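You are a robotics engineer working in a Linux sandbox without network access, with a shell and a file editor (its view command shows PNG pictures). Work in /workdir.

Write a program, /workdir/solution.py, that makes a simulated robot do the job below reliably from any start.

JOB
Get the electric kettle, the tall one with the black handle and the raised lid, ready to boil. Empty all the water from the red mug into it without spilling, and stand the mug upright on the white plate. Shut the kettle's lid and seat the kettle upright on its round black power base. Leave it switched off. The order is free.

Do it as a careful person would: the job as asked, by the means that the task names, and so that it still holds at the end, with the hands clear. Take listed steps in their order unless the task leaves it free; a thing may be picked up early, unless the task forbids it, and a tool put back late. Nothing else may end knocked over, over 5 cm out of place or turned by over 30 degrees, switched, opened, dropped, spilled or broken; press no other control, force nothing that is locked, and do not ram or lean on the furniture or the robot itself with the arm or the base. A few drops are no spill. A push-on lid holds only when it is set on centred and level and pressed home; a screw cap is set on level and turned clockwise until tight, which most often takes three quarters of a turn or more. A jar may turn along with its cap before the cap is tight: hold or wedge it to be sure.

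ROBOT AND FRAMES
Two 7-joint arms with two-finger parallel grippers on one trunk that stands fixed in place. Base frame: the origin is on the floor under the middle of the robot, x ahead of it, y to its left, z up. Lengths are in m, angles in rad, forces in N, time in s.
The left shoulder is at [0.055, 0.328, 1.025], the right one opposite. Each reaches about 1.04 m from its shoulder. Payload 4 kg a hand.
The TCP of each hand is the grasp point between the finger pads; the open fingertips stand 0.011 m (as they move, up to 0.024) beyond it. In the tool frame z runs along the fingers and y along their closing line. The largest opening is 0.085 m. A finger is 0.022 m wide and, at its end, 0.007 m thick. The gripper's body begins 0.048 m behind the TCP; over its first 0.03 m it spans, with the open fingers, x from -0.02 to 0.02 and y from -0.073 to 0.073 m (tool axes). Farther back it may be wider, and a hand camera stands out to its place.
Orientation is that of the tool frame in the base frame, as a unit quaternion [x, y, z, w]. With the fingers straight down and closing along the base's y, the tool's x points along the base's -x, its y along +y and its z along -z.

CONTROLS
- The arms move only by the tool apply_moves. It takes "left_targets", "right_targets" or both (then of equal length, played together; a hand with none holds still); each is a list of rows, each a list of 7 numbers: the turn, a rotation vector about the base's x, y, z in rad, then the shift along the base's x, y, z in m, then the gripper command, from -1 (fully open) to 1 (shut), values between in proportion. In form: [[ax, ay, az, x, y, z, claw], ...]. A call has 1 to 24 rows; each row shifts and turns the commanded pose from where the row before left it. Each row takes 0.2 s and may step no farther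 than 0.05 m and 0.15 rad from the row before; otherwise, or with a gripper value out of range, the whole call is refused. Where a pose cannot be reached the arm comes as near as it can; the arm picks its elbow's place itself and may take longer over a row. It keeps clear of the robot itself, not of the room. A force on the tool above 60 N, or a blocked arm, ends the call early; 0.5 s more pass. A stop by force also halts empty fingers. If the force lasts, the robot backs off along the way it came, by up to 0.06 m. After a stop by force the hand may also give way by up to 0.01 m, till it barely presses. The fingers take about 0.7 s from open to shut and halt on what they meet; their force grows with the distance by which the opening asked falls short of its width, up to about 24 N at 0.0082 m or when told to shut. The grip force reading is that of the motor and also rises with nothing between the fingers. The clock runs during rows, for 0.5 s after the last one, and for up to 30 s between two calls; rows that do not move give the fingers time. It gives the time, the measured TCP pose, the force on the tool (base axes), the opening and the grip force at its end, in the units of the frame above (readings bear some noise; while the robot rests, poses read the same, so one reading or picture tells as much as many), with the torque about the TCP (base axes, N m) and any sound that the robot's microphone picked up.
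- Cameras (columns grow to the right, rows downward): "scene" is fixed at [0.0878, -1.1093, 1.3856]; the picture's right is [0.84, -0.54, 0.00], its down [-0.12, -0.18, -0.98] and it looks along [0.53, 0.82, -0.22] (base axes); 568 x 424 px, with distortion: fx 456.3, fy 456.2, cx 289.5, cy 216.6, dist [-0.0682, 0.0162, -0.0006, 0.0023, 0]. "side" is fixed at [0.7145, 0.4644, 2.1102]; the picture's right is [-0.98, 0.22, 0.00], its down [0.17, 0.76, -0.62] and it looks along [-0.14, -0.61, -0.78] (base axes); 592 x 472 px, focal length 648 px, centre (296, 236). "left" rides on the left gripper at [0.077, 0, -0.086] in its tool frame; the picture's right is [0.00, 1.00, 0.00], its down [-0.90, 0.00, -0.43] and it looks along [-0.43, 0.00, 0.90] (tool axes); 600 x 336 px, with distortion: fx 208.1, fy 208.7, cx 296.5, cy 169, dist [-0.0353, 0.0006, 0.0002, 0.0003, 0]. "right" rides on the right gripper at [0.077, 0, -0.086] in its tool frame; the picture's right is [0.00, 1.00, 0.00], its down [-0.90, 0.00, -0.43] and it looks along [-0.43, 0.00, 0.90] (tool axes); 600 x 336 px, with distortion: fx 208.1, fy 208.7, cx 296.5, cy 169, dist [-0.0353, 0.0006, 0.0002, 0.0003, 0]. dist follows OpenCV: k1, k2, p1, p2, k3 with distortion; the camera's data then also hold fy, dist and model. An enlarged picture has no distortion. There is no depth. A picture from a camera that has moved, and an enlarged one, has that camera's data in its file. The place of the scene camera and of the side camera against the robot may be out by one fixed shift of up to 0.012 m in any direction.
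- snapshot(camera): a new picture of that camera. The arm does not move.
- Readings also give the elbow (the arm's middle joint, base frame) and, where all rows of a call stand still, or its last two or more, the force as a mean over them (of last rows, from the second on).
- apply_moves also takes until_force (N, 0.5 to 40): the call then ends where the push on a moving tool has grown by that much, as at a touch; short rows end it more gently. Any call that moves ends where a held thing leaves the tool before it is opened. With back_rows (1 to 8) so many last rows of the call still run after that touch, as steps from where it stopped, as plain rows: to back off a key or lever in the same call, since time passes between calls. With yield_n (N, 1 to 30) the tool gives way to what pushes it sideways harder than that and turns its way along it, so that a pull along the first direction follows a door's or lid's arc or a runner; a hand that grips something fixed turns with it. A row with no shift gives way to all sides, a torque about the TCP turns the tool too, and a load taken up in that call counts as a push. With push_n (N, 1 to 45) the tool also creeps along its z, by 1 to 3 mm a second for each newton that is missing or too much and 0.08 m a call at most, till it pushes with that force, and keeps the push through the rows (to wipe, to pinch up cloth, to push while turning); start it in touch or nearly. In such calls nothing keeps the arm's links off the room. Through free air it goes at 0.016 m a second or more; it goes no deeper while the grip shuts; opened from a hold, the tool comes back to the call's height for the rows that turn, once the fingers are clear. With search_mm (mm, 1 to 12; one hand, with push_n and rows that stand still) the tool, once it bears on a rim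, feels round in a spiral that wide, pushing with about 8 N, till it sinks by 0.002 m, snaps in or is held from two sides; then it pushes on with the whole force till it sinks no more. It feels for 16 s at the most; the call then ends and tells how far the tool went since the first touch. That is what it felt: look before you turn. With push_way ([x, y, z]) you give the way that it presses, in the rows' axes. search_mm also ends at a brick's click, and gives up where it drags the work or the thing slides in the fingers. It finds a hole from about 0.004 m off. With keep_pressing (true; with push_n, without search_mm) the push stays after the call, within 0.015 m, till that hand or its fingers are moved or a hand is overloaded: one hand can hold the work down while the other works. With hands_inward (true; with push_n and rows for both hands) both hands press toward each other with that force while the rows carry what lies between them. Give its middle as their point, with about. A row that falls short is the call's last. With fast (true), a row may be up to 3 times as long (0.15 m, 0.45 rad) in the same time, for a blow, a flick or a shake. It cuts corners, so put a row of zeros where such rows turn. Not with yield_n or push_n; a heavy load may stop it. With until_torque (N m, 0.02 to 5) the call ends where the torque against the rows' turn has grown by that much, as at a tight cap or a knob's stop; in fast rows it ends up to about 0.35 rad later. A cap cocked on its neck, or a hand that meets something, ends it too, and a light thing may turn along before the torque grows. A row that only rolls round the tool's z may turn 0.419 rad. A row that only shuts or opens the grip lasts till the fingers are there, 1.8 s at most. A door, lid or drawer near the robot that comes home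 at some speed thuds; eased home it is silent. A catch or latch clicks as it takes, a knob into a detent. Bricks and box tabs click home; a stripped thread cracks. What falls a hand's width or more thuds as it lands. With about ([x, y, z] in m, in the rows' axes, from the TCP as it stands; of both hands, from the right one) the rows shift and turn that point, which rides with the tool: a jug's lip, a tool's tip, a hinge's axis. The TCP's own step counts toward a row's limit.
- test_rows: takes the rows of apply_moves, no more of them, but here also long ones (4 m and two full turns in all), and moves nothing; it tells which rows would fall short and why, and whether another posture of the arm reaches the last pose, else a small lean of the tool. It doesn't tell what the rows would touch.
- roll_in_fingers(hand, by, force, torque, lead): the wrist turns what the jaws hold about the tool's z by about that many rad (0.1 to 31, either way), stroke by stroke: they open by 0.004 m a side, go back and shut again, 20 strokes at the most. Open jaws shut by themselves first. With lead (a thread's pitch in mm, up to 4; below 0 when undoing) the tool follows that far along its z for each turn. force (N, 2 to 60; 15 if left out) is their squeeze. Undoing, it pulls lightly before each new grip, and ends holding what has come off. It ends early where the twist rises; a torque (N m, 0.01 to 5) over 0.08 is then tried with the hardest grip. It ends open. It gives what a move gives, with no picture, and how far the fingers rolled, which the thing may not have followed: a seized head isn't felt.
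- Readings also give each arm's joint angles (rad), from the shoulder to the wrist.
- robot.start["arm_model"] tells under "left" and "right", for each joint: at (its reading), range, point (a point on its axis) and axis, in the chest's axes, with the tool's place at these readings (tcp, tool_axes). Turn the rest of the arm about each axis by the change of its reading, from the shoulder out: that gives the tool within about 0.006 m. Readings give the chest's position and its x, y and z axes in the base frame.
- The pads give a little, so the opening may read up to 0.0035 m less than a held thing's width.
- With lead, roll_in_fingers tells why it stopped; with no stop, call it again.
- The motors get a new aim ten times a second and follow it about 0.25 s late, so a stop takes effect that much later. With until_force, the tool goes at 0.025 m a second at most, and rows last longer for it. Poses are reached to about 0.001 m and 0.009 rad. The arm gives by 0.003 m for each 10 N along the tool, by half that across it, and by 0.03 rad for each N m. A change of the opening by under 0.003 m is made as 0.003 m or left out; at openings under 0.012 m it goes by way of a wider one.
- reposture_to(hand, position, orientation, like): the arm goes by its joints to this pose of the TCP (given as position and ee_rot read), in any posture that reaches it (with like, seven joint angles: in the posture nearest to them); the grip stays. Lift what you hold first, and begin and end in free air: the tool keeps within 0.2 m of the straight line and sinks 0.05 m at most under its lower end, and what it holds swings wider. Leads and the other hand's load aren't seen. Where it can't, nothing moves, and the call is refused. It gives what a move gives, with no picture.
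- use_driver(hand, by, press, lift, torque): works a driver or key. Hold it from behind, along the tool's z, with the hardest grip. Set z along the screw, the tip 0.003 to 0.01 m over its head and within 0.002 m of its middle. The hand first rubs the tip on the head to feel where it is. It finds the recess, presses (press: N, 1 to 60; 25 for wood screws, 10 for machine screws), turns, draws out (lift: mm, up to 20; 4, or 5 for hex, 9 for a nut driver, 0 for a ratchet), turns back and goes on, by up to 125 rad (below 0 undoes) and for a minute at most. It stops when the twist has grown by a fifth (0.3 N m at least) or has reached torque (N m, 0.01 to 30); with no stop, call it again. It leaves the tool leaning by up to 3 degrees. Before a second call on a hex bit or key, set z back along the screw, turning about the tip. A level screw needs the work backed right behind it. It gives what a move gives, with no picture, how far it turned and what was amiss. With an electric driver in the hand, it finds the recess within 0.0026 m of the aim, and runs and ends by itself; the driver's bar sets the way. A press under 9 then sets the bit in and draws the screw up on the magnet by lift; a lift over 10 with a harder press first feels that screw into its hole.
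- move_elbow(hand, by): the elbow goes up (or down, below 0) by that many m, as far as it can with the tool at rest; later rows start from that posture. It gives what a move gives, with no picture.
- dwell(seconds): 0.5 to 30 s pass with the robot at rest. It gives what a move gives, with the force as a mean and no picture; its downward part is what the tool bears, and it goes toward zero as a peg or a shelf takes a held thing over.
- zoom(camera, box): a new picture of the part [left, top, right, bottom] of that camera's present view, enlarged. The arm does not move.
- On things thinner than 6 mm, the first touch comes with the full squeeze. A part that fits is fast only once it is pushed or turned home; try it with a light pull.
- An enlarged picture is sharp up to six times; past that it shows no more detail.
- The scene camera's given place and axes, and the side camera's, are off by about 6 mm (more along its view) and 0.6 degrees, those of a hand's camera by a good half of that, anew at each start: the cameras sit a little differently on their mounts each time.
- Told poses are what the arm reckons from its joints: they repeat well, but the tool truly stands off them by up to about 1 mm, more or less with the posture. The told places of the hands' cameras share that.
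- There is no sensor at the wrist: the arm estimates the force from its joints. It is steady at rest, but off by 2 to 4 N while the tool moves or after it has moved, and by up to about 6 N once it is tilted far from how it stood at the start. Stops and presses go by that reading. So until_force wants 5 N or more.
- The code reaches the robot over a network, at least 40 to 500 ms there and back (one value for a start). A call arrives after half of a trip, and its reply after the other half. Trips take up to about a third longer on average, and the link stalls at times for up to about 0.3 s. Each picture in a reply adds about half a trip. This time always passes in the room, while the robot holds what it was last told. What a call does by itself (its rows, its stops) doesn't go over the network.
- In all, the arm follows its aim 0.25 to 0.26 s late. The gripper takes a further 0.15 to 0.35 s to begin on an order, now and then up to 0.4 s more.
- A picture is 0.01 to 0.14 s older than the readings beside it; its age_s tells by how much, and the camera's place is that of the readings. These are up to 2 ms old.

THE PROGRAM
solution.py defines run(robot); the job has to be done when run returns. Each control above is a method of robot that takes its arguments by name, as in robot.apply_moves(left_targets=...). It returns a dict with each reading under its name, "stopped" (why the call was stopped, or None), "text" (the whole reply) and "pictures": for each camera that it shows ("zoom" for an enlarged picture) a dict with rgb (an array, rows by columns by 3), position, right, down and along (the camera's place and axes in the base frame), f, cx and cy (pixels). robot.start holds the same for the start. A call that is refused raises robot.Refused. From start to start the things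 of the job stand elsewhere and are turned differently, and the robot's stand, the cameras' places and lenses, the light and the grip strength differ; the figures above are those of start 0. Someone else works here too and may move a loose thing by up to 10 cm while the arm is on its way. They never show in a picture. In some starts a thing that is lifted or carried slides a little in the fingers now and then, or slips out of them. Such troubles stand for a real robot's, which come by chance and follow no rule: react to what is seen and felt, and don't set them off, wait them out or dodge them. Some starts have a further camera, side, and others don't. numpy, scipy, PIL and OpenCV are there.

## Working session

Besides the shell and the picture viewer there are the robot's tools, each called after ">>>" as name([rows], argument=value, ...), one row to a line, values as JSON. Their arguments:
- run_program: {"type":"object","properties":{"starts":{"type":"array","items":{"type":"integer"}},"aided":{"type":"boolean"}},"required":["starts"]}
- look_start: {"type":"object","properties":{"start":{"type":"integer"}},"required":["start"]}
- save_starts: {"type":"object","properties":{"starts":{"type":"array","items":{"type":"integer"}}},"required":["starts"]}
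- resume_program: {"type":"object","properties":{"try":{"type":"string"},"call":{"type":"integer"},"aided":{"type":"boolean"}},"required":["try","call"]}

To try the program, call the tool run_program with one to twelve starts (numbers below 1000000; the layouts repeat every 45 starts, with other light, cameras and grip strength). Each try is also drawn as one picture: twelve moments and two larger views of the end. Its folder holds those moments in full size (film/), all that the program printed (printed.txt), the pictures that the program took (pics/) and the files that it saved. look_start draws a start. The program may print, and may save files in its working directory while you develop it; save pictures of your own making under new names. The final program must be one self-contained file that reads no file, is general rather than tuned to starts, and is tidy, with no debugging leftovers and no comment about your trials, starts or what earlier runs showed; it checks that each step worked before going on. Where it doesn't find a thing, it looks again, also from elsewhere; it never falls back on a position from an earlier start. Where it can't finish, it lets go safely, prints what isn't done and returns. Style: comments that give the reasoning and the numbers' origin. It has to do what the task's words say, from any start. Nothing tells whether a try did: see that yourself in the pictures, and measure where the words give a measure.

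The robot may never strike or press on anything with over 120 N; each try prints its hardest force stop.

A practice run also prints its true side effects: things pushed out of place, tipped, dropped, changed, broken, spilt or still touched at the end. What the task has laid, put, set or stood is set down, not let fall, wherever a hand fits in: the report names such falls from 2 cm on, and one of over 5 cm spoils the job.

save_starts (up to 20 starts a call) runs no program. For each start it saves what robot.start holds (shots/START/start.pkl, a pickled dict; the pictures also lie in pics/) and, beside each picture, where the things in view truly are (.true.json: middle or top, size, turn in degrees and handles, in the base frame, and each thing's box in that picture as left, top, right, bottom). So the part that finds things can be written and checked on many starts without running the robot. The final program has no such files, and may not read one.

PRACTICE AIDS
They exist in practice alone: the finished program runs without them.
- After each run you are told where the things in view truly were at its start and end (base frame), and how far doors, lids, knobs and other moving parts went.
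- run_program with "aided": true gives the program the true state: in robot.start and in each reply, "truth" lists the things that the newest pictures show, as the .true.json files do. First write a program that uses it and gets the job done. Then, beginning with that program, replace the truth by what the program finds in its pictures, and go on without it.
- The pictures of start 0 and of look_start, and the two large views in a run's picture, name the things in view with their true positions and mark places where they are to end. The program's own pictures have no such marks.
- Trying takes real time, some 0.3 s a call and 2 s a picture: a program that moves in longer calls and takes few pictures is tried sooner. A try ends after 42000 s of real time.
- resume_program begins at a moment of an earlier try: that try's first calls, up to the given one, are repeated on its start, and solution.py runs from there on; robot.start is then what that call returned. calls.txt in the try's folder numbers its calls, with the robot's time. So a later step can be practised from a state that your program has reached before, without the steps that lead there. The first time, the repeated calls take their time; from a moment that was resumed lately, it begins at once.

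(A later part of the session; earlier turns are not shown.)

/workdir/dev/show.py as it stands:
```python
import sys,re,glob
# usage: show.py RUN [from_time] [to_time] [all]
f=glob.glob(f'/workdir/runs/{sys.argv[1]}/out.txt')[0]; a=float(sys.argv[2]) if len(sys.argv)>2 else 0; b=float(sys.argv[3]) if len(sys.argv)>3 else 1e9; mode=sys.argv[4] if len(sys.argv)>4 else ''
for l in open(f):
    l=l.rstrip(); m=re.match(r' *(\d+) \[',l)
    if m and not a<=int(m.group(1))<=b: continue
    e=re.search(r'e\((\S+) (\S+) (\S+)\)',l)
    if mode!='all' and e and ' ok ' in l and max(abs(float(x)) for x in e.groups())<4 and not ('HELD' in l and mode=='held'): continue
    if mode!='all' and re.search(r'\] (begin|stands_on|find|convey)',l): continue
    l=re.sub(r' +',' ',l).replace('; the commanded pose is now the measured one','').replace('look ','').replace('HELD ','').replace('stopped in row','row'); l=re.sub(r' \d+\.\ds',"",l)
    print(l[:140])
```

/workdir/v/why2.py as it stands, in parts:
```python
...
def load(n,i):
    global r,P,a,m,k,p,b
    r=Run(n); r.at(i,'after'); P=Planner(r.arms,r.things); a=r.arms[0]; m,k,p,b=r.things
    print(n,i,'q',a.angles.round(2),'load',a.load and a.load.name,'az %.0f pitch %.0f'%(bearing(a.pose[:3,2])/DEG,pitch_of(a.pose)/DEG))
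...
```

>>> run_program(starts=[453,501,551,601,647,697,744,794,842,888,935,985], aided=true)

```text
start 453: the program ran to its end; ended at 297 s after 387 calls; force stops 0; side effects: none; picture: runs/027_start453/film.png
truly, at the start (base frame, m): mug middle [0.489, -0.213, 0.967], turned -20.0 degrees; electric kettle middle [0.609, 0.007, 1.031], turned 162.0 degrees; side plate middle [0.496, -0.469, 0.93], turned 98.0 degrees; kettle lid middle [0.591, 0.012, 1.195], turned to 81.9 degrees (shut 0.0, open 82.0); kettle base middle [0.759, -0.49, 0.931], turned -14.0 degrees; hob screw middle [0.536, 0.3, 0.923], turned -87.0 degrees; hob screw middle [0.54, 0.39, 0.928], turned -90.0 degrees; hob screw middle [0.562, 0.332, 0.923], turned 47.0 degrees; insulating tape middle [0.55, 0.17, 0.929], turned -90.0 degrees; hob screw middle [0.654, 0.37, 0.932], turned -90.0 degrees; screw dish middle [0.67, 0.37, 0.933], turned -90.0 degrees; hob screw middle [0.68, 0.356, 0.932], turned -90.0 degrees; tool drawer middle [0.465, 0.369, 0.774], slid to 0.0 (shut 0.0, open 0.42); kettle cord middle [0.682, -0.311, 0.927]; cooker knob middle [0.675, 0.2, 0.931], turned 178.0 degrees; cooker knob middle [0.7, 0.28, 0.931], turned -115.0 degrees
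truly, at the end (base frame, m): mug middle [0.499, -0.488, 0.974], turned -80.0 degrees; electric kettle middle [0.742, -0.462, 1.047], turned 119.0 degrees; side plate middle [0.496, -0.469, 0.93], turned 98.0 degrees; kettle lid middle [0.756, -0.487, 1.155], turned to -0.0 degrees (shut 0.0, open 82.0); kettle base middle [0.759, -0.49, 0.931], turned -14.0 degrees; microwave door middle [0.575, -0.863, 1.11], turned to 0.0 degrees (shut 0.0, open 95.0); blanking cap middle [0.57, 0.52, 0.944], turned -90.0 degrees
truly, parts that move: kettle lid turns from 0 (shut) to 82 (open) degrees: 81.9 at the start, -0 to 81.9 on the way, -0 at the end; tool drawer slides from 0 (shut) to 420 (open) mm: 0 at the start, 0 to 0 on the way, 0 at the end; kettle switch turns from 0 (shut) to 14 (open) degrees: -0 at the start, -0 to -0 on the way, 0 at the end; microwave door turns from 0 (shut) to 95 (open) degrees: 0 at the start, 0 to 0 on the way, 0 at the end; extension switch turns from -10 (shut) to 10 (open) degrees: 10 at the start, 10 to 10 on the way, 10 at the end

start 501: the program ran to its end; ended at 479 s after 453 calls; force stops 0; side effects: none; picture: runs/027_start501/film.png
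truly, at the start (base frame, m): mug middle [0.55, -0.27, 0.967], turned -6.0 degrees; electric kettle middle [0.596, -0.041, 1.031], turned 20.0 degrees; side plate middle [0.534, -0.458, 0.93], turned 80.0 degrees; kettle lid middle [0.615, -0.034, 1.195], turned to 81.9 degrees (shut 0.0, open 82.0); kettle base middle [0.767, -0.614, 0.931], turned -64.0 degrees; hob screw middle [0.59, 0.34, 0.928], turned -90.0 degrees; hob screw middle [0.586, 0.25, 0.923], turned -87.0 degrees; hob screw middle [0.612, 0.282, 0.923], turned 47.0 degrees; blanking cap middle [0.62, 0.47, 0.944], turned -90.0 degrees; gas union middle [0.62, 0.47, 0.935], turned -90.0 degrees; insulating tape middle [0.6, 0.12, 0.929], turned -90.0 degrees; tool drawer middle [0.515, 0.319, 0.774], slid to 0.0 (shut 0.0, open 0.42); hob screw middle [0.704, 0.32, 0.932], turned -90.0 degrees; cross-head screwdriver middle [0.55, 0.68, 0.934], turned 86.0 degrees; screw dish middle [0.72, 0.32, 0.933], turned -90.0 degrees; kettle cord middle [0.722, -0.373, 0.928]
truly, at the end (base frame, m): mug middle [0.518, -0.461, 0.974], turned -171.0 degrees; electric kettle middle [0.757, -0.582, 1.047], turned 109.0 degrees; side plate middle [0.534, -0.458, 0.93], turned 80.0 degrees; kettle lid middle [0.766, -0.609, 1.155], turned to -0.0 degrees (shut 0.0, open 82.0); kettle base middle [0.767, -0.614, 0.931], turned -64.0 degrees; blanking cap middle [0.62, 0.47, 0.944], turned -90.0 degrees
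truly, parts that move: kettle lid turns from 0 (shut) to 82 (open) degrees: 81.9 at the start, -0 to 81.9 on the way, -0 at the end; tool drawer slides from 0 (shut) to 420 (open) mm: 0 at the start, 0 to 0 on the way, 0 at the end; microwave door turns from 0 (shut) to 95 (open) degrees: 0 at the start, 0 to 0 on the way, 0 at the end; kettle switch turns from 0 (shut) to 14 (open) degrees: -0 at the start, -0 to -0 on the way, 0 at the end; extension switch turns from -10 (shut) to 10 (open) degrees: 10 at the start, 10 to 10 on the way, 10 at the end

start 551: the program ran to its end; ended at 397 s after 400 calls; force stops 0; side effects: none; picture: runs/027_start551/film.png
truly, at the start (base frame, m): mug middle [0.504, -0.21, 0.967], turned -122.0 degrees; electric kettle middle [0.645, 0.008, 1.031], turned 113.0 degrees; side plate middle [0.552, -0.466, 0.93], turned 111.0 degrees; kettle lid middle [0.637, 0.025, 1.195], turned to 81.9 degrees (shut 0.0, open 82.0); kettle base middle [0.84, -0.334, 0.931], turned -107.0 degrees; hob screw middle [0.586, 0.3, 0.923], turned -87.0 degrees; hob screw middle [0.59, 0.39, 0.928], turned -90.0 degrees; hob screw middle [0.612, 0.332, 0.923], turned 47.0 degrees; insulating tape middle [0.6, 0.17, 0.929], turned -90.0 degrees; blanking cap middle [0.62, 0.52, 0.944], turned -90.0 degrees; gas union middle [0.62, 0.52, 0.935], turned -90.0 degrees; tool drawer middle [0.515, 0.369, 0.774], slid to 0.0 (shut 0.0, open 0.42); hob screw middle [0.704, 0.37, 0.932], turned -90.0 degrees; screw dish middle [0.72, 0.37, 0.933], turned -90.0 degrees; kettle switch middle [0.619, 0.069, 0.942], turned to 0.0 degrees (shut 0.0, open 14.0); hob screw middle [0.724, 0.385, 0.927], turned 48.0 degrees
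truly, at the end (base frame, m): mug middle [0.555, -0.482, 0.974], turned -80.0 degrees; electric kettle middle [0.82, -0.31, 1.047], turned 129.0 degrees; side plate middle [0.552, -0.466, 0.93], turned 111.0 degrees; kettle lid middle [0.837, -0.332, 1.155], turned to -0.0 degrees (shut 0.0, open 82.0); kettle base middle [0.84, -0.334, 0.931], turned -107.0 degrees; microwave door middle [0.625, -0.863, 1.11], turned to 0.0 degrees (shut 0.0, open 95.0)
truly, parts that move: kettle lid turns from 0 (shut) to 82 (open) degrees: 81.9 at the start, -0 to 81.9 on the way, -0 at the end; tool drawer slides from 0 (shut) to 420 (open) mm: 0 at the start, 0 to 0 on the way, 0 at the end; kettle switch turns from 0 (shut) to 14 (open) degrees: 0 at the start, 0 to 0 on the way, 0 at the end; microwave door turns from 0 (shut) to 95 (open) degrees: 0 at the start, 0 to 0 on the way, 0 at the end; extension switch turns from -10 (shut) to 10 (open) degrees: 10 at the start, 10 to 10 on the way, 10 at the end

start 601: the program ran to its end; ended at 601 s after 418 calls; force stops 0; side effects: none; picture: runs/027_start601/film.png
truly, at the start (base frame, m): mug middle [0.552, -0.259, 0.967], turned 108.0 degrees; electric kettle middle [0.557, -0.046, 1.031], turned 124.0 degrees; side plate middle [0.547, -0.462, 0.93], turned -2.0 degrees; kettle lid middle [0.545, -0.031, 1.195], turned to 81.9 degrees (shut 0.0, open 82.0); kettle base middle [0.795, -0.531, 0.931], turned -31.0 degrees; hob screw middle [0.59, 0.34, 0.928], turned -90.0 degrees; hob screw middle [0.586, 0.25, 0.923], turned -87.0 degrees; hob screw middle [0.612, 0.282, 0.923], turned 47.0 degrees; blanking cap middle [0.62, 0.47, 0.944], turned -90.0 degrees; gas union middle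 [0.62, 0.47, 0.935], turned -90.0 degrees; insulating tape middle [0.6, 0.12, 0.929], turned -90.0 degrees; tool drawer middle [0.515, 0.319, 0.774], slid to 0.0 (shut 0.0, open 0.42); hob screw middle [0.704, 0.32, 0.932], turned -90.0 degrees; cross-head screwdriver middle [0.55, 0.68, 0.934], turned 86.0 degrees; screw dish middle [0.72, 0.32, 0.933], turned -90.0 degrees; kettle switch middle [0.519, 0.009, 0.942], turned to -0.0 degrees (shut 0.0, open 14.0)
truly, at the end (base frame, m): mug middle [0.556, -0.477, 0.974], turned -60.0 degrees; electric kettle middle [0.778, -0.503, 1.047], turned 119.0 degrees; side plate middle [0.547, -0.462, 0.93], turned -2.0 degrees; kettle lid middle [0.791, -0.528, 1.155], turned to -0.0 degrees (shut 0.0, open 82.0); kettle base middle [0.795, -0.531, 0.931], turned -31.0 degrees; blanking cap middle [0.62, 0.47, 0.944], turned -90.0 degrees
truly, parts that move: kettle lid turns from 0 (shut) to 82 (open) degrees: 81.9 at the start, 0 to 81.9 on the way, -0 at the end; tool drawer slides from 0 (shut) to 420 (open) mm: 0 at the start, 0 to 0 on the way, 0 at the end; kettle switch turns from 0 (shut) to 14 (open) degrees: -0 at the start, -0 to -0 on the way, 0 at the end; extension switch turns from -10 (shut) to 10 (open) degrees: 10 at the start, 10 to 10 on the way, 10 at the end; microwave door turns from 0 (shut) to 95 (open) degrees: 0 at the start, 0 to 0 on the way, 0 at the end

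start 647: the program ran to its end; ended at 334 s after 373 calls; force stops 0; side effects: none; picture: runs/027_start647/film.png
truly, at the start (base frame, m): mug middle [0.526, -0.25, 0.967], turned -62.0 degrees; electric kettle middle [0.616, 0.002, 1.031], turned 140.0 degrees; side plate middle [0.564, -0.495, 0.93], turned -20.0 degrees; kettle lid middle [0.601, 0.014, 1.195], turned to 81.9 degrees (shut 0.0, open 82.0); kettle base middle [0.826, -0.559, 0.931], turned -102.0 degrees; hob screw middle [0.586, 0.3, 0.923], turned -87.0 degrees; hob screw middle [0.59, 0.39, 0.928], turned -90.0 degrees; hob screw middle [0.612, 0.332, 0.923], turned 47.0 degrees; insulating tape middle [0.6, 0.17, 0.929], turned -90.0 degrees; blanking cap middle [0.62, 0.52, 0.944], turned -90.0 degrees; gas union middle [0.62, 0.52, 0.935], turned -90.0 degrees; tool drawer middle [0.515, 0.369, 0.774], slid to 0.0 (shut 0.0, open 0.42); hob screw middle [0.704, 0.37, 0.932], turned -90.0 degrees; kettle switch middle [0.565, 0.044, 0.942], turned to -0.0 degrees (shut 0.0, open 14.0); screw dish middle [0.72, 0.37, 0.933], turned -90.0 degrees; hob screw middle [0.73, 0.356, 0.932], turned -90.0 degrees
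truly, at the end (base frame, m): mug middle [0.564, -0.512, 0.974], turned -90.0 degrees; electric kettle middle [0.808, -0.531, 1.047], turned 119.0 degrees; side plate middle [0.564, -0.495, 0.93], turned -20.0 degrees; kettle lid middle [0.821, -0.556, 1.155], turned to -0.0 degrees (shut 0.0, open 82.0); kettle base middle [0.826, -0.559, 0.931], turned -102.0 degrees; microwave door middle [0.625, -0.863, 1.11], turned to 0.0 degrees (shut 0.0, open 95.0)
truly, parts that move: kettle lid turns from 0 (shut) to 82 (open) degrees: 81.9 at the start, -0 to 81.9 on the way, -0 at the end; tool drawer slides from 0 (shut) to 420 (open) mm: 0 at the start, 0 to 0 on the way, 0 at the end; kettle switch turns from 0 (shut) to 14 (open) degrees: -0 at the start, -0 to -0 on the way, 0 at the end; microwave door turns from 0 (shut) to 95 (open) degrees: 0 at the start, 0 to 0 on the way, 0 at the end; extension switch turns from -10 (shut) to 10 (open) degrees: 10 at the start, 10 to 10 on the way, 10 at the end

start 697: the program ran to its end; ended at 496 s after 391 calls; force stops 0; side effects: none; picture: runs/027_start697/film.png
truly, at the start (base frame, m): mug middle [0.669, -0.156, 0.967], turned 78.0 degrees; electric kettle middle [0.642, 0.051, 1.031], turned 78.0 degrees; side plate middle [0.622, -0.338, 0.93], turned 179.0 degrees; kettle lid middle [0.645, 0.071, 1.195], turned to 81.9 degrees (shut 0.0, open 82.0); kettle base middle [0.891, -0.393, 0.931], turned -70.0 degrees; hob screw middle [0.686, 0.35, 0.923], turned -87.0 degrees; hob screw middle [0.69, 0.44, 0.928], turned -90.0 degrees; hob screw middle [0.712, 0.382, 0.923], turned 47.0 degrees; insulating tape middle [0.7, 0.22, 0.929], turned -90.0 degrees; tool drawer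 middle [0.615, 0.419, 0.774], slid to 0.0 (shut 0.0, open 0.42)
truly, at the end (base frame, m): mug middle [0.628, -0.355, 0.974], turned -71.0 degrees; electric kettle middle [0.874, -0.366, 1.047], turned 120.0 degrees; side plate middle [0.622, -0.338, 0.93], turned 179.0 degrees; kettle lid middle [0.887, -0.391, 1.155], turned to -0.0 degrees (shut 0.0, open 82.0); kettle base middle [0.891, -0.393, 0.931], turned -70.0 degrees; pan support middle [0.215, -0.771, 1.053], turned -127.0 degrees; microwave door middle [0.725, -0.813, 1.11], turned to 0.0 degrees (shut 0.0, open 95.0)
truly, parts that move: kettle lid turns from 0 (shut) to 82 (open) degrees: 81.9 at the start, -0 to 81.9 on the way, -0 at the end; tool drawer slides from 0 (shut) to 420 (open) mm: 0 at the start, 0 to 0 on the way, 0 at the end; microwave door turns from 0 (shut) to 95 (open) degrees: 0 at the start, 0 to 0 on the way, 0 at the end; kettle switch turns from 0 (shut) to 14 (open) degrees: -0 at the start, -0 to -0 on the way, 0 at the end; extension switch turns from -10 (shut) to 10 (open) degrees: 10 at the start, 10 to 10 on the way, 10 at the end

start 744: the program ran to its end; ended at 373 s after 453 calls; force stops 0; side effects: none; picture: runs/027_start744/film.png
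truly, at the start (base frame, m): mug middle [0.469, -0.261, 0.967], turned 103.0 degrees; electric kettle middle [0.615, -0.066, 1.031], turned 29.0 degrees; side plate middle [0.511, -0.579, 0.93], turned 142.0 degrees; kettle lid middle [0.632, -0.056, 1.195], turned to 81.9 degrees (shut 0.0, open 82.0); kettle base middle [0.798, -0.621, 0.931], turned 169.0 degrees; hob screw middle [0.54, 0.34, 0.928], turned -90.0 degrees; hob screw middle [0.536, 0.25, 0.923], turned -87.0 degrees; hob screw middle [0.562, 0.282, 0.923], turned 47.0 degrees; blanking cap middle [0.57, 0.47, 0.944], turned -90.0 degrees; gas union middle [0.57, 0.47, 0.935], turned -90.0 degrees; insulating tape middle [0.55, 0.12, 0.929], turned -90.0 degrees; hob screw middle [0.654, 0.32, 0.932], turned -90.0 degrees; screw dish middle [0.67, 0.32, 0.933], turned -90.0 degrees; hob screw middle [0.674, 0.335, 0.927], turned 48.0 degrees; hob screw middle [0.68, 0.306, 0.932], turned -90.0 degrees; tool drawer middle [0.465, 0.319, 0.774], slid to 0.0 (shut 0.0, open 0.42)
truly, at the end (base frame, m): mug middle [0.508, -0.596, 0.974], turned -99.0 degrees; electric kettle middle [0.791, -0.588, 1.047], turned 97.0 degrees; side plate middle [0.511, -0.579, 0.93], turned 142.0 degrees; kettle lid middle [0.794, -0.617, 1.155], turned to -0.0 degrees (shut 0.0, open 82.0); kettle base middle [0.798, -0.621, 0.931], turned 169.0 degrees; blanking cap middle [0.57, 0.47, 0.944], turned -90.0 degrees; microwave door middle [0.575, -0.913, 1.11], turned to 0.0 degrees (shut 0.0, open 95.0); gas union middle [0.57, 0.47, 0.935], turned -90.0 degrees
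truly, parts that move: kettle lid turns from 0 (shut) to 82 (open) degrees: 81.9 at the start, -0 to 81.9 on the way, -0 at the end; tool drawer slides from 0 (shut) to 420 (open) mm: 0 at the start, 0 to 0 on the way, 0 at the end; microwave door turns from 0 (shut) to 95 (open) degrees: 0 at the start, 0 to 0 on the way, 0 at the end; kettle switch turns from 0 (shut) to 14 (open) degrees: -0 at the start, -0 to -0 on the way, 0 at the end; extension switch turns from -10 (shut) to 10 (open) degrees: 10 at the start, 10 to 10 on the way, 10 at the end

start 794: the program ran to its end; ended at 463 s after 361 calls; force stops 0; side effects: none; picture: runs/027_start794/film.png
truly, at the start (base frame, m): mug middle [0.508, -0.347, 0.967], turned 65.0 degrees; electric kettle middle [0.581, -0.121, 1.031], turned -16.0 degrees; side plate middle [0.552, -0.643, 0.93], turned -106.0 degrees; kettle lid middle [0.6, -0.126, 1.195], turned to 81.9 degrees (shut 0.0, open 82.0); kettle base middle [0.797, -0.486, 0.931], turned 140.0 degrees; blanking cap middle [0.62, 0.37, 0.944], turned -90.0 degrees; hob screw middle [0.59, 0.24, 0.928], turned -90.0 degrees; gas union middle [0.62, 0.37, 0.935], turned -90.0 degrees; cross-head screwdriver middle [0.55, 0.58, 0.934], turned 86.0 degrees; hob screw middle [0.612, 0.182, 0.923], turned 47.0 degrees; hob screw middle [0.586, 0.15, 0.923], turned -87.0 degrees; kettle switch middle [0.645, -0.139, 0.942], turned to -0.0 degrees (shut 0.0, open 14.0); detail brush middle [0.69, 0.415, 0.928], turned -114.0 degrees; tool drawer middle [0.515, 0.219, 0.774], slid to 0.0 (shut 0.0, open 0.42); hob screw middle [0.704, 0.22, 0.932], turned -90.0 degrees; pliers middle [0.621, 0.598, 0.928], turned -81.0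 degrees
truly, at the end (base frame, m): mug middle [0.569, -0.638, 0.974], turned 20.0 degrees; electric kettle middle [0.79, -0.518, 1.047], turned -98.0 degrees; side plate middle [0.552, -0.643, 0.93], turned -106.0 degrees; kettle lid middle [0.794, -0.49, 1.155], turned to -0.0 degrees (shut 0.0, open 82.0); kettle base middle [0.797, -0.486, 0.931], turned 140.0 degrees; blanking cap middle [0.62, 0.37, 0.944], turned -90.0 degrees; gas union middle [0.62, 0.37, 0.935], turned -90.0 degrees
truly, parts that move: kettle lid turns from 0 (shut) to 82 (open) degrees: 81.9 at the start, -0 to 81.9 on the way, -0 at the end; kettle switch turns from 0 (shut) to 14 (open) degrees: -0 at the start, -0 to -0 on the way, 0 at the end; tool drawer slides from 0 (shut) to 420 (open) mm: 0 at the start, 0 to 0 on the way, 0 at the end; extension switch turns from -10 (shut) to 10 (open) degrees: 10 at the start, 10 to 10 on the way, 10 at the end; microwave door turns from 0 (shut) to 95 (open) degrees: 0 at the start, 0 to 0 on the way, 0 at the end

start 842: the program ran to its end; ended at 535 s after 502 calls; force stops 0; side effects: none; picture: runs/027_start842/film.png
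truly, at the start (base frame, m): mug middle [0.53, -0.248, 0.967], turned -90.0 degrees; electric kettle middle [0.538, -0.097, 1.031], turned -174.0 degrees; side plate middle [0.567, -0.429, 0.93], turned -2.0 degrees; kettle lid middle [0.519, -0.1, 1.195], turned to 81.9 degrees (shut 0.0, open 82.0); kettle base middle [0.794, -0.502, 0.931], turned -16.0 degrees; hob screw middle [0.59, 0.34, 0.928], turned -90.0 degrees; hob screw middle [0.586, 0.25, 0.923], turned -87.0 degrees; kettle switch middle [0.472, -0.104, 0.942], turned to -0.0 degrees (shut 0.0, open 14.0); hob screw middle [0.612, 0.282, 0.923], turned 47.0 degrees; blanking cap middle [0.62, 0.47, 0.944], turned -90.0 degrees; gas union middle [0.62, 0.47, 0.935], turned -90.0 degrees; insulating tape middle [0.6, 0.12, 0.929], turned -90.0 degrees; tool drawer middle [0.515, 0.319, 0.774], slid to 0.0 (shut 0.0, open 0.42); cross-head screwdriver middle [0.55, 0.68, 0.934], turned 86.0 degrees; screw dish middle [0.72, 0.32, 0.933], turned -90.0 degrees; hob screw middle [0.724, 0.335, 0.927], turned 48.0 degrees
truly, at the end (base frame, m): mug middle [0.574, -0.445, 0.974], turned -70.0 degrees; electric kettle middle [0.766, -0.48, 1.047], turned 138.0 degrees; side plate middle [0.567, -0.429, 0.93], turned -2.0 degrees; kettle lid middle [0.787, -0.5, 1.155], turned to -0.0 degrees (shut 0.0, open 82.0); kettle base middle [0.794, -0.502, 0.931], turned -16.0 degrees; blanking cap middle [0.62, 0.47, 0.944], turned -90.0 degrees
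truly, parts that move: kettle lid turns from 0 (shut) to 82 (open) degrees: 81.9 at the start, -0 to 81.9 on the way, -0 at the end; kettle switch turns from 0 (shut) to 14 (open) degrees: -0 at the start, -0 to -0 on the way, 0 at the end; tool drawer slides from 0 (shut) to 420 (open) mm: 0 at the start, 0 to 0 on the way, 0 at the end; extension switch turns from -10 (shut) to 10 (open) degrees: 10 at the start, 10 to 10 on the way, 10 at the end; microwave door turns from 0 (shut) to 95 (open) degrees: 0 at the start, 0 to 0 on the way, 0 at the end

start 888: the program ran to its end; ended at 548 s after 451 calls; force stops 0; side effects: none; picture: runs/027_start888/film.png
truly, at the start (base frame, m): mug middle [0.466, -0.186, 0.967], turned 50.0 degrees; electric kettle middle [0.593, 0.024, 1.031], turned -173.0 degrees; side plate middle [0.5, -0.511, 0.93], turned 149.0 degrees; kettle lid middle [0.574, 0.021, 1.195], turned to 81.9 degrees (shut 0.0, open 82.0); kettle base middle [0.787, -0.55, 0.931], turned 7.0 degrees; hob screw middle [0.536, 0.3, 0.923], turned -87.0 degrees; hob screw middle [0.54, 0.39, 0.928], turned -90.0 degrees; hob screw middle [0.562, 0.332, 0.923], turned 47.0 degrees; insulating tape middle [0.55, 0.17, 0.929], turned -90.0 degrees; screw dish middle [0.67, 0.37, 0.933], turned -90.0 degrees; tool drawer middle [0.465, 0.369, 0.774], slid to 0.0 (shut 0.0, open 0.42); kettle cord middle [0.691, -0.349, 0.927]; cooker knob middle [0.675, 0.2, 0.931], turned 178.0 degrees; cooker knob middle [0.7, 0.28, 0.931], turned -115.0 degrees; kettle switch middle [0.527, 0.016, 0.942], turned to -0.0 degrees (shut 0.0, open 14.0); cross-head screwdriver middle [0.5, 0.73, 0.934], turned 86.0 degrees
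truly, at the end (base frame, m): mug middle [0.502, -0.527, 0.974], turned -81.0 degrees; electric kettle middle [0.774, -0.519, 1.047], turned 108.0 degrees; side plate middle [0.5, -0.511, 0.93], turned 149.0 degrees; kettle lid middle [0.782, -0.547, 1.155], turned to -0.0 degrees (shut 0.0, open 82.0); kettle base middle [0.787, -0.55, 0.931], turned 7.0 degrees; microwave door middle [0.575, -0.863, 1.11], turned to 0.0 degrees (shut 0.0, open 95.0); blanking cap middle [0.57, 0.52, 0.944], turned -90.0 degrees
truly, parts that move: kettle lid turns from 0 (shut) to 82 (open) degrees: 81.9 at the start, -0 to 81.9 on the way, -0 at the end; tool drawer slides from 0 (shut) to 420 (open) mm: 0 at the start, 0 to 0 on the way, 0 at the end; kettle switch turns from 0 (shut) to 14 (open) degrees: -0 at the start, -0 to -0 on the way, 0 at the end; microwave door turns from 0 (shut) to 95 (open) degrees: 0 at the start, 0 to 0 on the way, 0 at the end; extension switch turns from -10 (shut) to 10 (open) degrees: 10 at the start, 10 to 10 on the way, 10 at the end

start 935: the program ran to its end; ended at 463 s after 410 calls; force stops 0; side effects: none; picture: runs/027_start935/film.png
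truly, at the start (base frame, m): mug middle [0.541, -0.249, 0.967], turned 34.0 degrees; electric kettle middle [0.565, -0.058, 1.031], turned 88.0 degrees; side plate middle [0.554, -0.455, 0.93], turned 15.0 degrees; kettle lid middle [0.565, -0.038, 1.195], turned to 81.9 degrees (shut 0.0, open 82.0); kettle base middle [0.831, -0.542, 0.931], turned -112.0 degrees; hob screw middle [0.59, 0.34, 0.928], turned -90.0 degrees; hob screw middle [0.586, 0.25, 0.923], turned -87.0 degrees; hob screw middle [0.612, 0.282, 0.923], turned 47.0 degrees; blanking cap middle [0.62, 0.47, 0.944], turned -90.0 degrees; gas union middle [0.62, 0.47, 0.935], turned -90.0 degrees; insulating tape middle [0.6, 0.12, 0.929], turned -90.0 degrees; tool drawer middle [0.515, 0.319, 0.774], slid to 0.0 (shut 0.0, open 0.42); hob screw middle [0.704, 0.32, 0.932], turned -90.0 degrees; cross-head screwdriver middle [0.55, 0.68, 0.934], turned 86.0 degrees; screw dish middle [0.72, 0.32, 0.933], turned -90.0 degrees; hob screw middle [0.724, 0.335, 0.927], turned 48.0 degrees
truly, at the end (base frame, m): mug middle [0.536, -0.459, 0.974], turned -170.0 degrees; electric kettle middle [0.825, -0.509, 1.047], turned 98.0 degrees; side plate middle [0.554, -0.455, 0.93], turned 15.0 degrees; kettle lid middle [0.828, -0.538, 1.155], turned to -0.0 degrees (shut 0.0, open 82.0); kettle base middle [0.831, -0.542, 0.931], turned -111.0 degrees; blanking cap middle [0.62, 0.47, 0.944], turned -90.0 degrees
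truly, parts that move: kettle lid turns from 0 (shut) to 82 (open) degrees: 81.9 at the start, -0 to 81.9 on the way, -0 at the end; tool drawer slides from 0 (shut) to 420 (open) mm: 0 at the start, 0 to 0 on the way, 0 at the end; kettle switch turns from 0 (shut) to 14 (open) degrees: -0 at the start, -0 to -0 on the way, 0 at the end; extension switch turns from -10 (shut) to 10 (open) degrees: 10 at the start, 10 to 10 on the way, 10 at the end

start 985: the program ran to its end; ended at 425 s after 492 calls; force stops 0; side effects: none; picture: runs/027_start985/film.png
truly, at the start (base frame, m): mug middle [0.623, -0.159, 0.967], turned -82.0 degrees; electric kettle middle [0.648, 0.027, 1.031], turned -24.0 degrees; side plate middle [0.649, -0.387, 0.93], turned 174.0 degrees; kettle lid middle [0.666, 0.019, 1.195], turned to 81.9 degrees (shut 0.0, open 82.0); kettle base middle [0.882, -0.363, 0.931], turned 151.0 degrees; hob screw middle [0.686, 0.35, 0.923], turned -87.0 degrees; hob screw middle [0.712, 0.382, 0.923], turned 47.0 degrees; insulating tape middle [0.7, 0.22, 0.929], turned -90.0 degrees; tool drawer middle [0.615, 0.419, 0.774], slid to 0.0 (shut 0.0, open 0.42)
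truly, at the end (base frame, m): mug middle [0.638, -0.374, 0.974], turned 131.0 degrees; electric kettle middle [0.861, -0.387, 1.047], turned -129.0 degrees; side plate middle [0.649, -0.387, 0.93], turned 174.0 degrees; kettle lid middle [0.879, -0.365, 1.155], turned to -0.0 degrees (shut 0.0, open 82.0); kettle base middle [0.882, -0.363, 0.931], turned 151.0 degrees; pan support middle [0.215, -0.771, 1.053], turned -127.0 degrees; microwave door middle [0.725, -0.813, 1.11], turned to 0.0 degrees (shut 0.0, open 95.0)
truly, parts that move: kettle lid turns from 0 (shut) to 82 (open) degrees: 81.9 at the start, -0 to 81.9 on the way, -0 at the end; tool drawer slides from 0 (shut) to 420 (open) mm: 0 at the start, 0 to 0 on the way, 0 at the end; microwave door turns from 0 (shut) to 95 (open) degrees: 0 at the start, 0 to 0 on the way, 0 at the end; kettle switch turns from 0 (shut) to 14 (open) degrees: -0 at the start, -0 to -0 on the way, 0 at the end; extension switch turns from -10 (shut) to 10 (open) degrees: 10 at the start, 10 to 10 on the way, 10 at the end
```

```bash
cd /workdir && rm -rf old/src_run027 && cp -r src old/src_run027; for n in 453 501 551 601 647 697 744 794 842 888 935 985; do echo == $n $(grep trusted runs/027_start$n/out.txt | cut -c20-); python3 dev/show.py 027_start$n | grep -i "retry\|NOT SEEN\|> \|none\|REFUS\|Not done\| e(\|False" | grep -v "lid False\|heard: click\|on seat \[-0.[1-9]" | cut -c1-120; done
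```

```text
== 453 usted ['scene', 'right', 'left', 'side']
 31 [42/33] identify power base ok a0.73/1192 e(-4 0 1) t0/0 old #7
 31 [66/57] power base ok a0.72/693 e(-4 0 1) t0/0 #13
 198 [252/197] power base ok a0.71/779 e(-4 0 1) t0/0 #49
 198 [268/213] power base ok a0.71/779 e(-4 0 1) t0/0 #53
 236 [304/239] power base ok a0.72/493 e(-4 0 1) t0/0 #60
 242 [310/244] power base ok a0.60/184 e(-4 0 1) t0/0 #62
 248 [318/251] power base ok a0.70/346 e(-4 0 1) t0/0 #64
 248 [318/251] RETRY the kettle has slid in the fingers [ -1. -0. -16.] 0.0422
 251 [327/258] power base ok a0.69/348 e(-4 0 1) t0/0 #66
 254 [335/265] power base ok a0.69/346 e(-4 0 1) t0/0 #68
 257 [343/272] power base ok a0.69/348 e(-4 0 1) t0/0 #70
 282 [370/291] power base ok a0.62/302 e(-4 0 1) t0/0 #75
 294 [387/307] power base ok a0.61/399 e(-4 0 1) t0/0 #79
== 501 usted ['scene', 'right', 'left', 'side']
== 551 usted ['scene', 'right', 'left', 'side']
== 601 usted ['scene', 'right', 'left', 'side']
 301 [193/146] RETRY the mug has slid in the fingers [ 4. 3. -4.] 0.012
== 647 usted ['scene', 'right', 'left', 'side']
 118 [109/89] RETRY the mug has slid in the fingers [-2. -1. -4.] 0.0115
 324 [355/280] power base ok a0.65/221 e(-1 4 -3) t6/0 #71
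 330 [373/296] power base ok a0.61/368 e(-1 4 -3) t6/0 #75
== 697 usted ['scene', 'right', 'left', 'side']
== 744 usted ['scene', 'right', 'left', 'side']
== 794 usted ['scene', 'right', 'left', 'side']
 270 [202/158] mug ok a0.74/356 e(-2 4 -0) y20/20 t0/0 #41
 294 [224/173] mug ok a0.70/424 e(-2 4 -1) y20/20 t0/0 #45
== 842 usted ['scene', 'right', 'left', 'side']
 101 [68/57] > test right hand would fall short: row 24 (row 24: joint 1, 6 at its end (1 is at the shoulder); short by 
 413 [358/277] RETRY the kettle has slid in the fingers [ -3. 1. -18.] 0.0471
 432 [381/296] RETRY the kettle has slid in the fingers [ -3. 1. -17.] 0.0426
 450 [406/317] RETRY the kettle has slid in the fingers [ -2. 2. -16.] 0.0426
 467 [431/338] RETRY the kettle has slid in the fingers [ -2. 2. -17.] 0.0426
== 888 usted ['scene', 'right', 'left', 'side']
== 935 usted ['scene', 'right', 'left', 'side']
== 985 usted ['scene', 'right', 'left', 'side']
 261 [281/208] mug ok a0.72/91 e(-0 -4 -3) y130/131 t1/0 #57
 319 [346/259] > appl stops so far: 1
 319 [346/259] > appl row 10 (right hand): the arm was blocked
 324 [351/263] > appl stops so far: 1
 327 [352/263] > appl stops so far: 1
 328 [353/263] > appl stops so far: 1
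 329 [354/263] > appl stops so far: 1
 330 [355/263] > appl stops so far: 1
 333 [356/263] > appl stops so far: 1
 338 [361/267] > appl stops so far: 1
 338 [361/267] exit NONE
 341 [362/267] > appl stops so far: 1
 345 [367/271] > appl right hand out of reach, approached as far as the arm can: row 2 (row 2: joint 7 at its end (1 is 
 345 [367/271] > appl stops so far: 1
 345 [374/278] on seat [-0.032 0.004 0.006] tilt 4.8 False
 345 [374/278] RETRY the kettle does not stand well on the power base [ 2. -0. -1.] 0.0552
 345 [374/278] exit NONE
 348 [375/278] > appl right hand out of reach, approached as far as the arm can: row 3 (row 3: joint 7 at its end (1 is 
 348 [375/278] > appl stops so far: 1
 350 [376/278] > appl right hand out of reach, approached as far as the arm can: row 2 (row 2: joint 7 at its end (1 is 
 350 [376/278] > appl stops so far: 1
 350 [383/285] on seat [-0.032 0.004 0.005] tilt 4.9 False
 364 [397/298] > repo stops so far: 1
 365 [399/298] > appl stops so far: 1
 369 [406/304] > appl stops so far: 1
 372 [411/308] > appl stops so far: 1
 376 [416/312] > appl stops so far: 1
 378 [417/312] > appl stops so far: 1
 382 [418/312] > appl stops so far: 1
 384 [424/316] > appl stops so far: 1
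 387 [432/323] > appl stops so far: 1
 391 [440/330] > appl stops so far: 1
 396 [449/338] > appl stops so far: 1
 400 [454/342] > appl stops so far: 1
 402 [455/342] > appl stops so far: 1
 405 [456/342] > appl stops so far: 1
 409 [461/346] > appl stops so far: 1
 411 [463/346] > appl stops so far: 1
 416 [468/350] > appl stops so far: 1
 422 [477/357] > appl stops so far: 1
```

```bash
cd /workdir && cat > v/mugs.py <<'EOF'
import sys,glob,pickle,os,cv2,numpy as np
ims=[]
for d in sorted(glob.glob('/workdir/runs/%s_start*'%sys.argv[1])):
    LOG,V=pickle.load(open(d+'/log.pkl','rb'))
    files=[f for f in sorted(glob.glob(d+'/pics/*.png'),key=lambda f:int(os.path.basename(f).split('_')[0])) if '/000_' not in f]
    es=[e for e in LOG if e['what']=='look' and e['thing']=='mug']
    # the pose at the end of the pour
    e=max(es,key=lambda e:-e['after']['things']['mug'][2,2])
    ks=[k for k in range(e['first'],e['last']+1) if V[k][0]=='left'] or [e['first']]
    im=cv2.resize(cv2.imread(files[ks[0]-1]),(450,252)); cv2.putText(im,d.split('start')[1]+' '+V[ks[0]][0],(5,20),0,.7,(0,255,0),2); ims.append(im)
while len(ims)%4: ims.append(ims[0]*0)
cv2.imwrite('/workdir/v/a.png',np.vstack([np.hstack(ims[i:i+4]) for i in range(0,len(ims),4)]))
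EOF
python3 v/mugs.py 027
```

```text
(no output)
```

View /workdir/v/a.png

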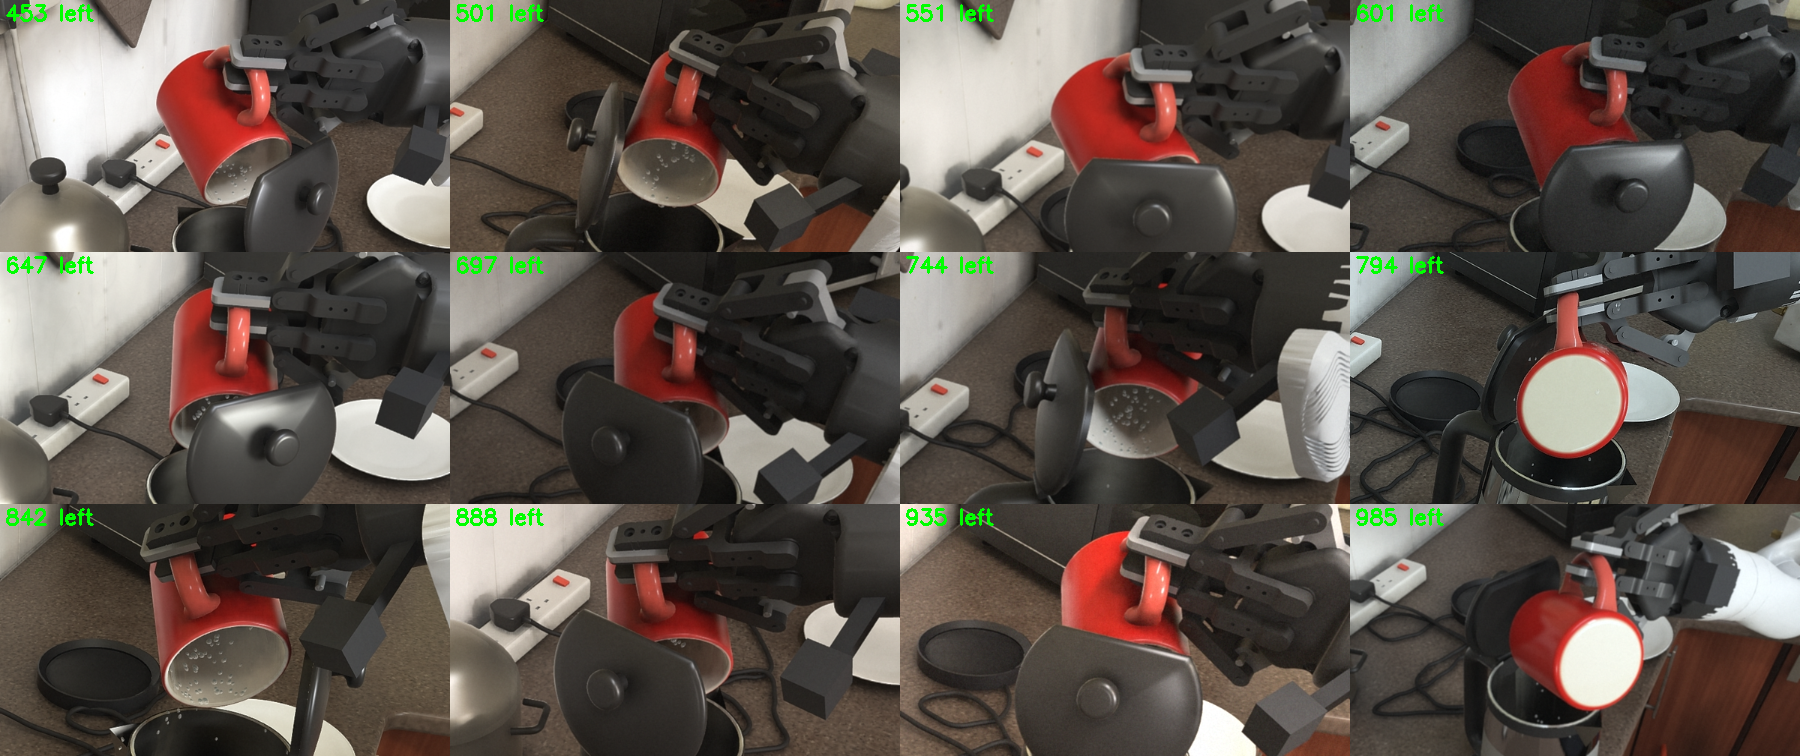

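```bash
cd /workdir && wc -l src/*.py && cat dev/build.sh
```

```text
  167 src/a_geometry.py
  263 src/b_things.py
  226 src/c_arm.py
  334 src/d_plan.py
   84 src/e_camera.py
  137 src/f_fit.py
  240 src/g_eyes.py
  319 src/h_handling.py
  160 src/i_job.py
 1930 total
#!/bin/bash
# usage: build.sh [extra dev files...]   -> solution.py
cd /workdir; cat src/*.py "$@" > solution.py; python3 -m py_compile solution.py
```

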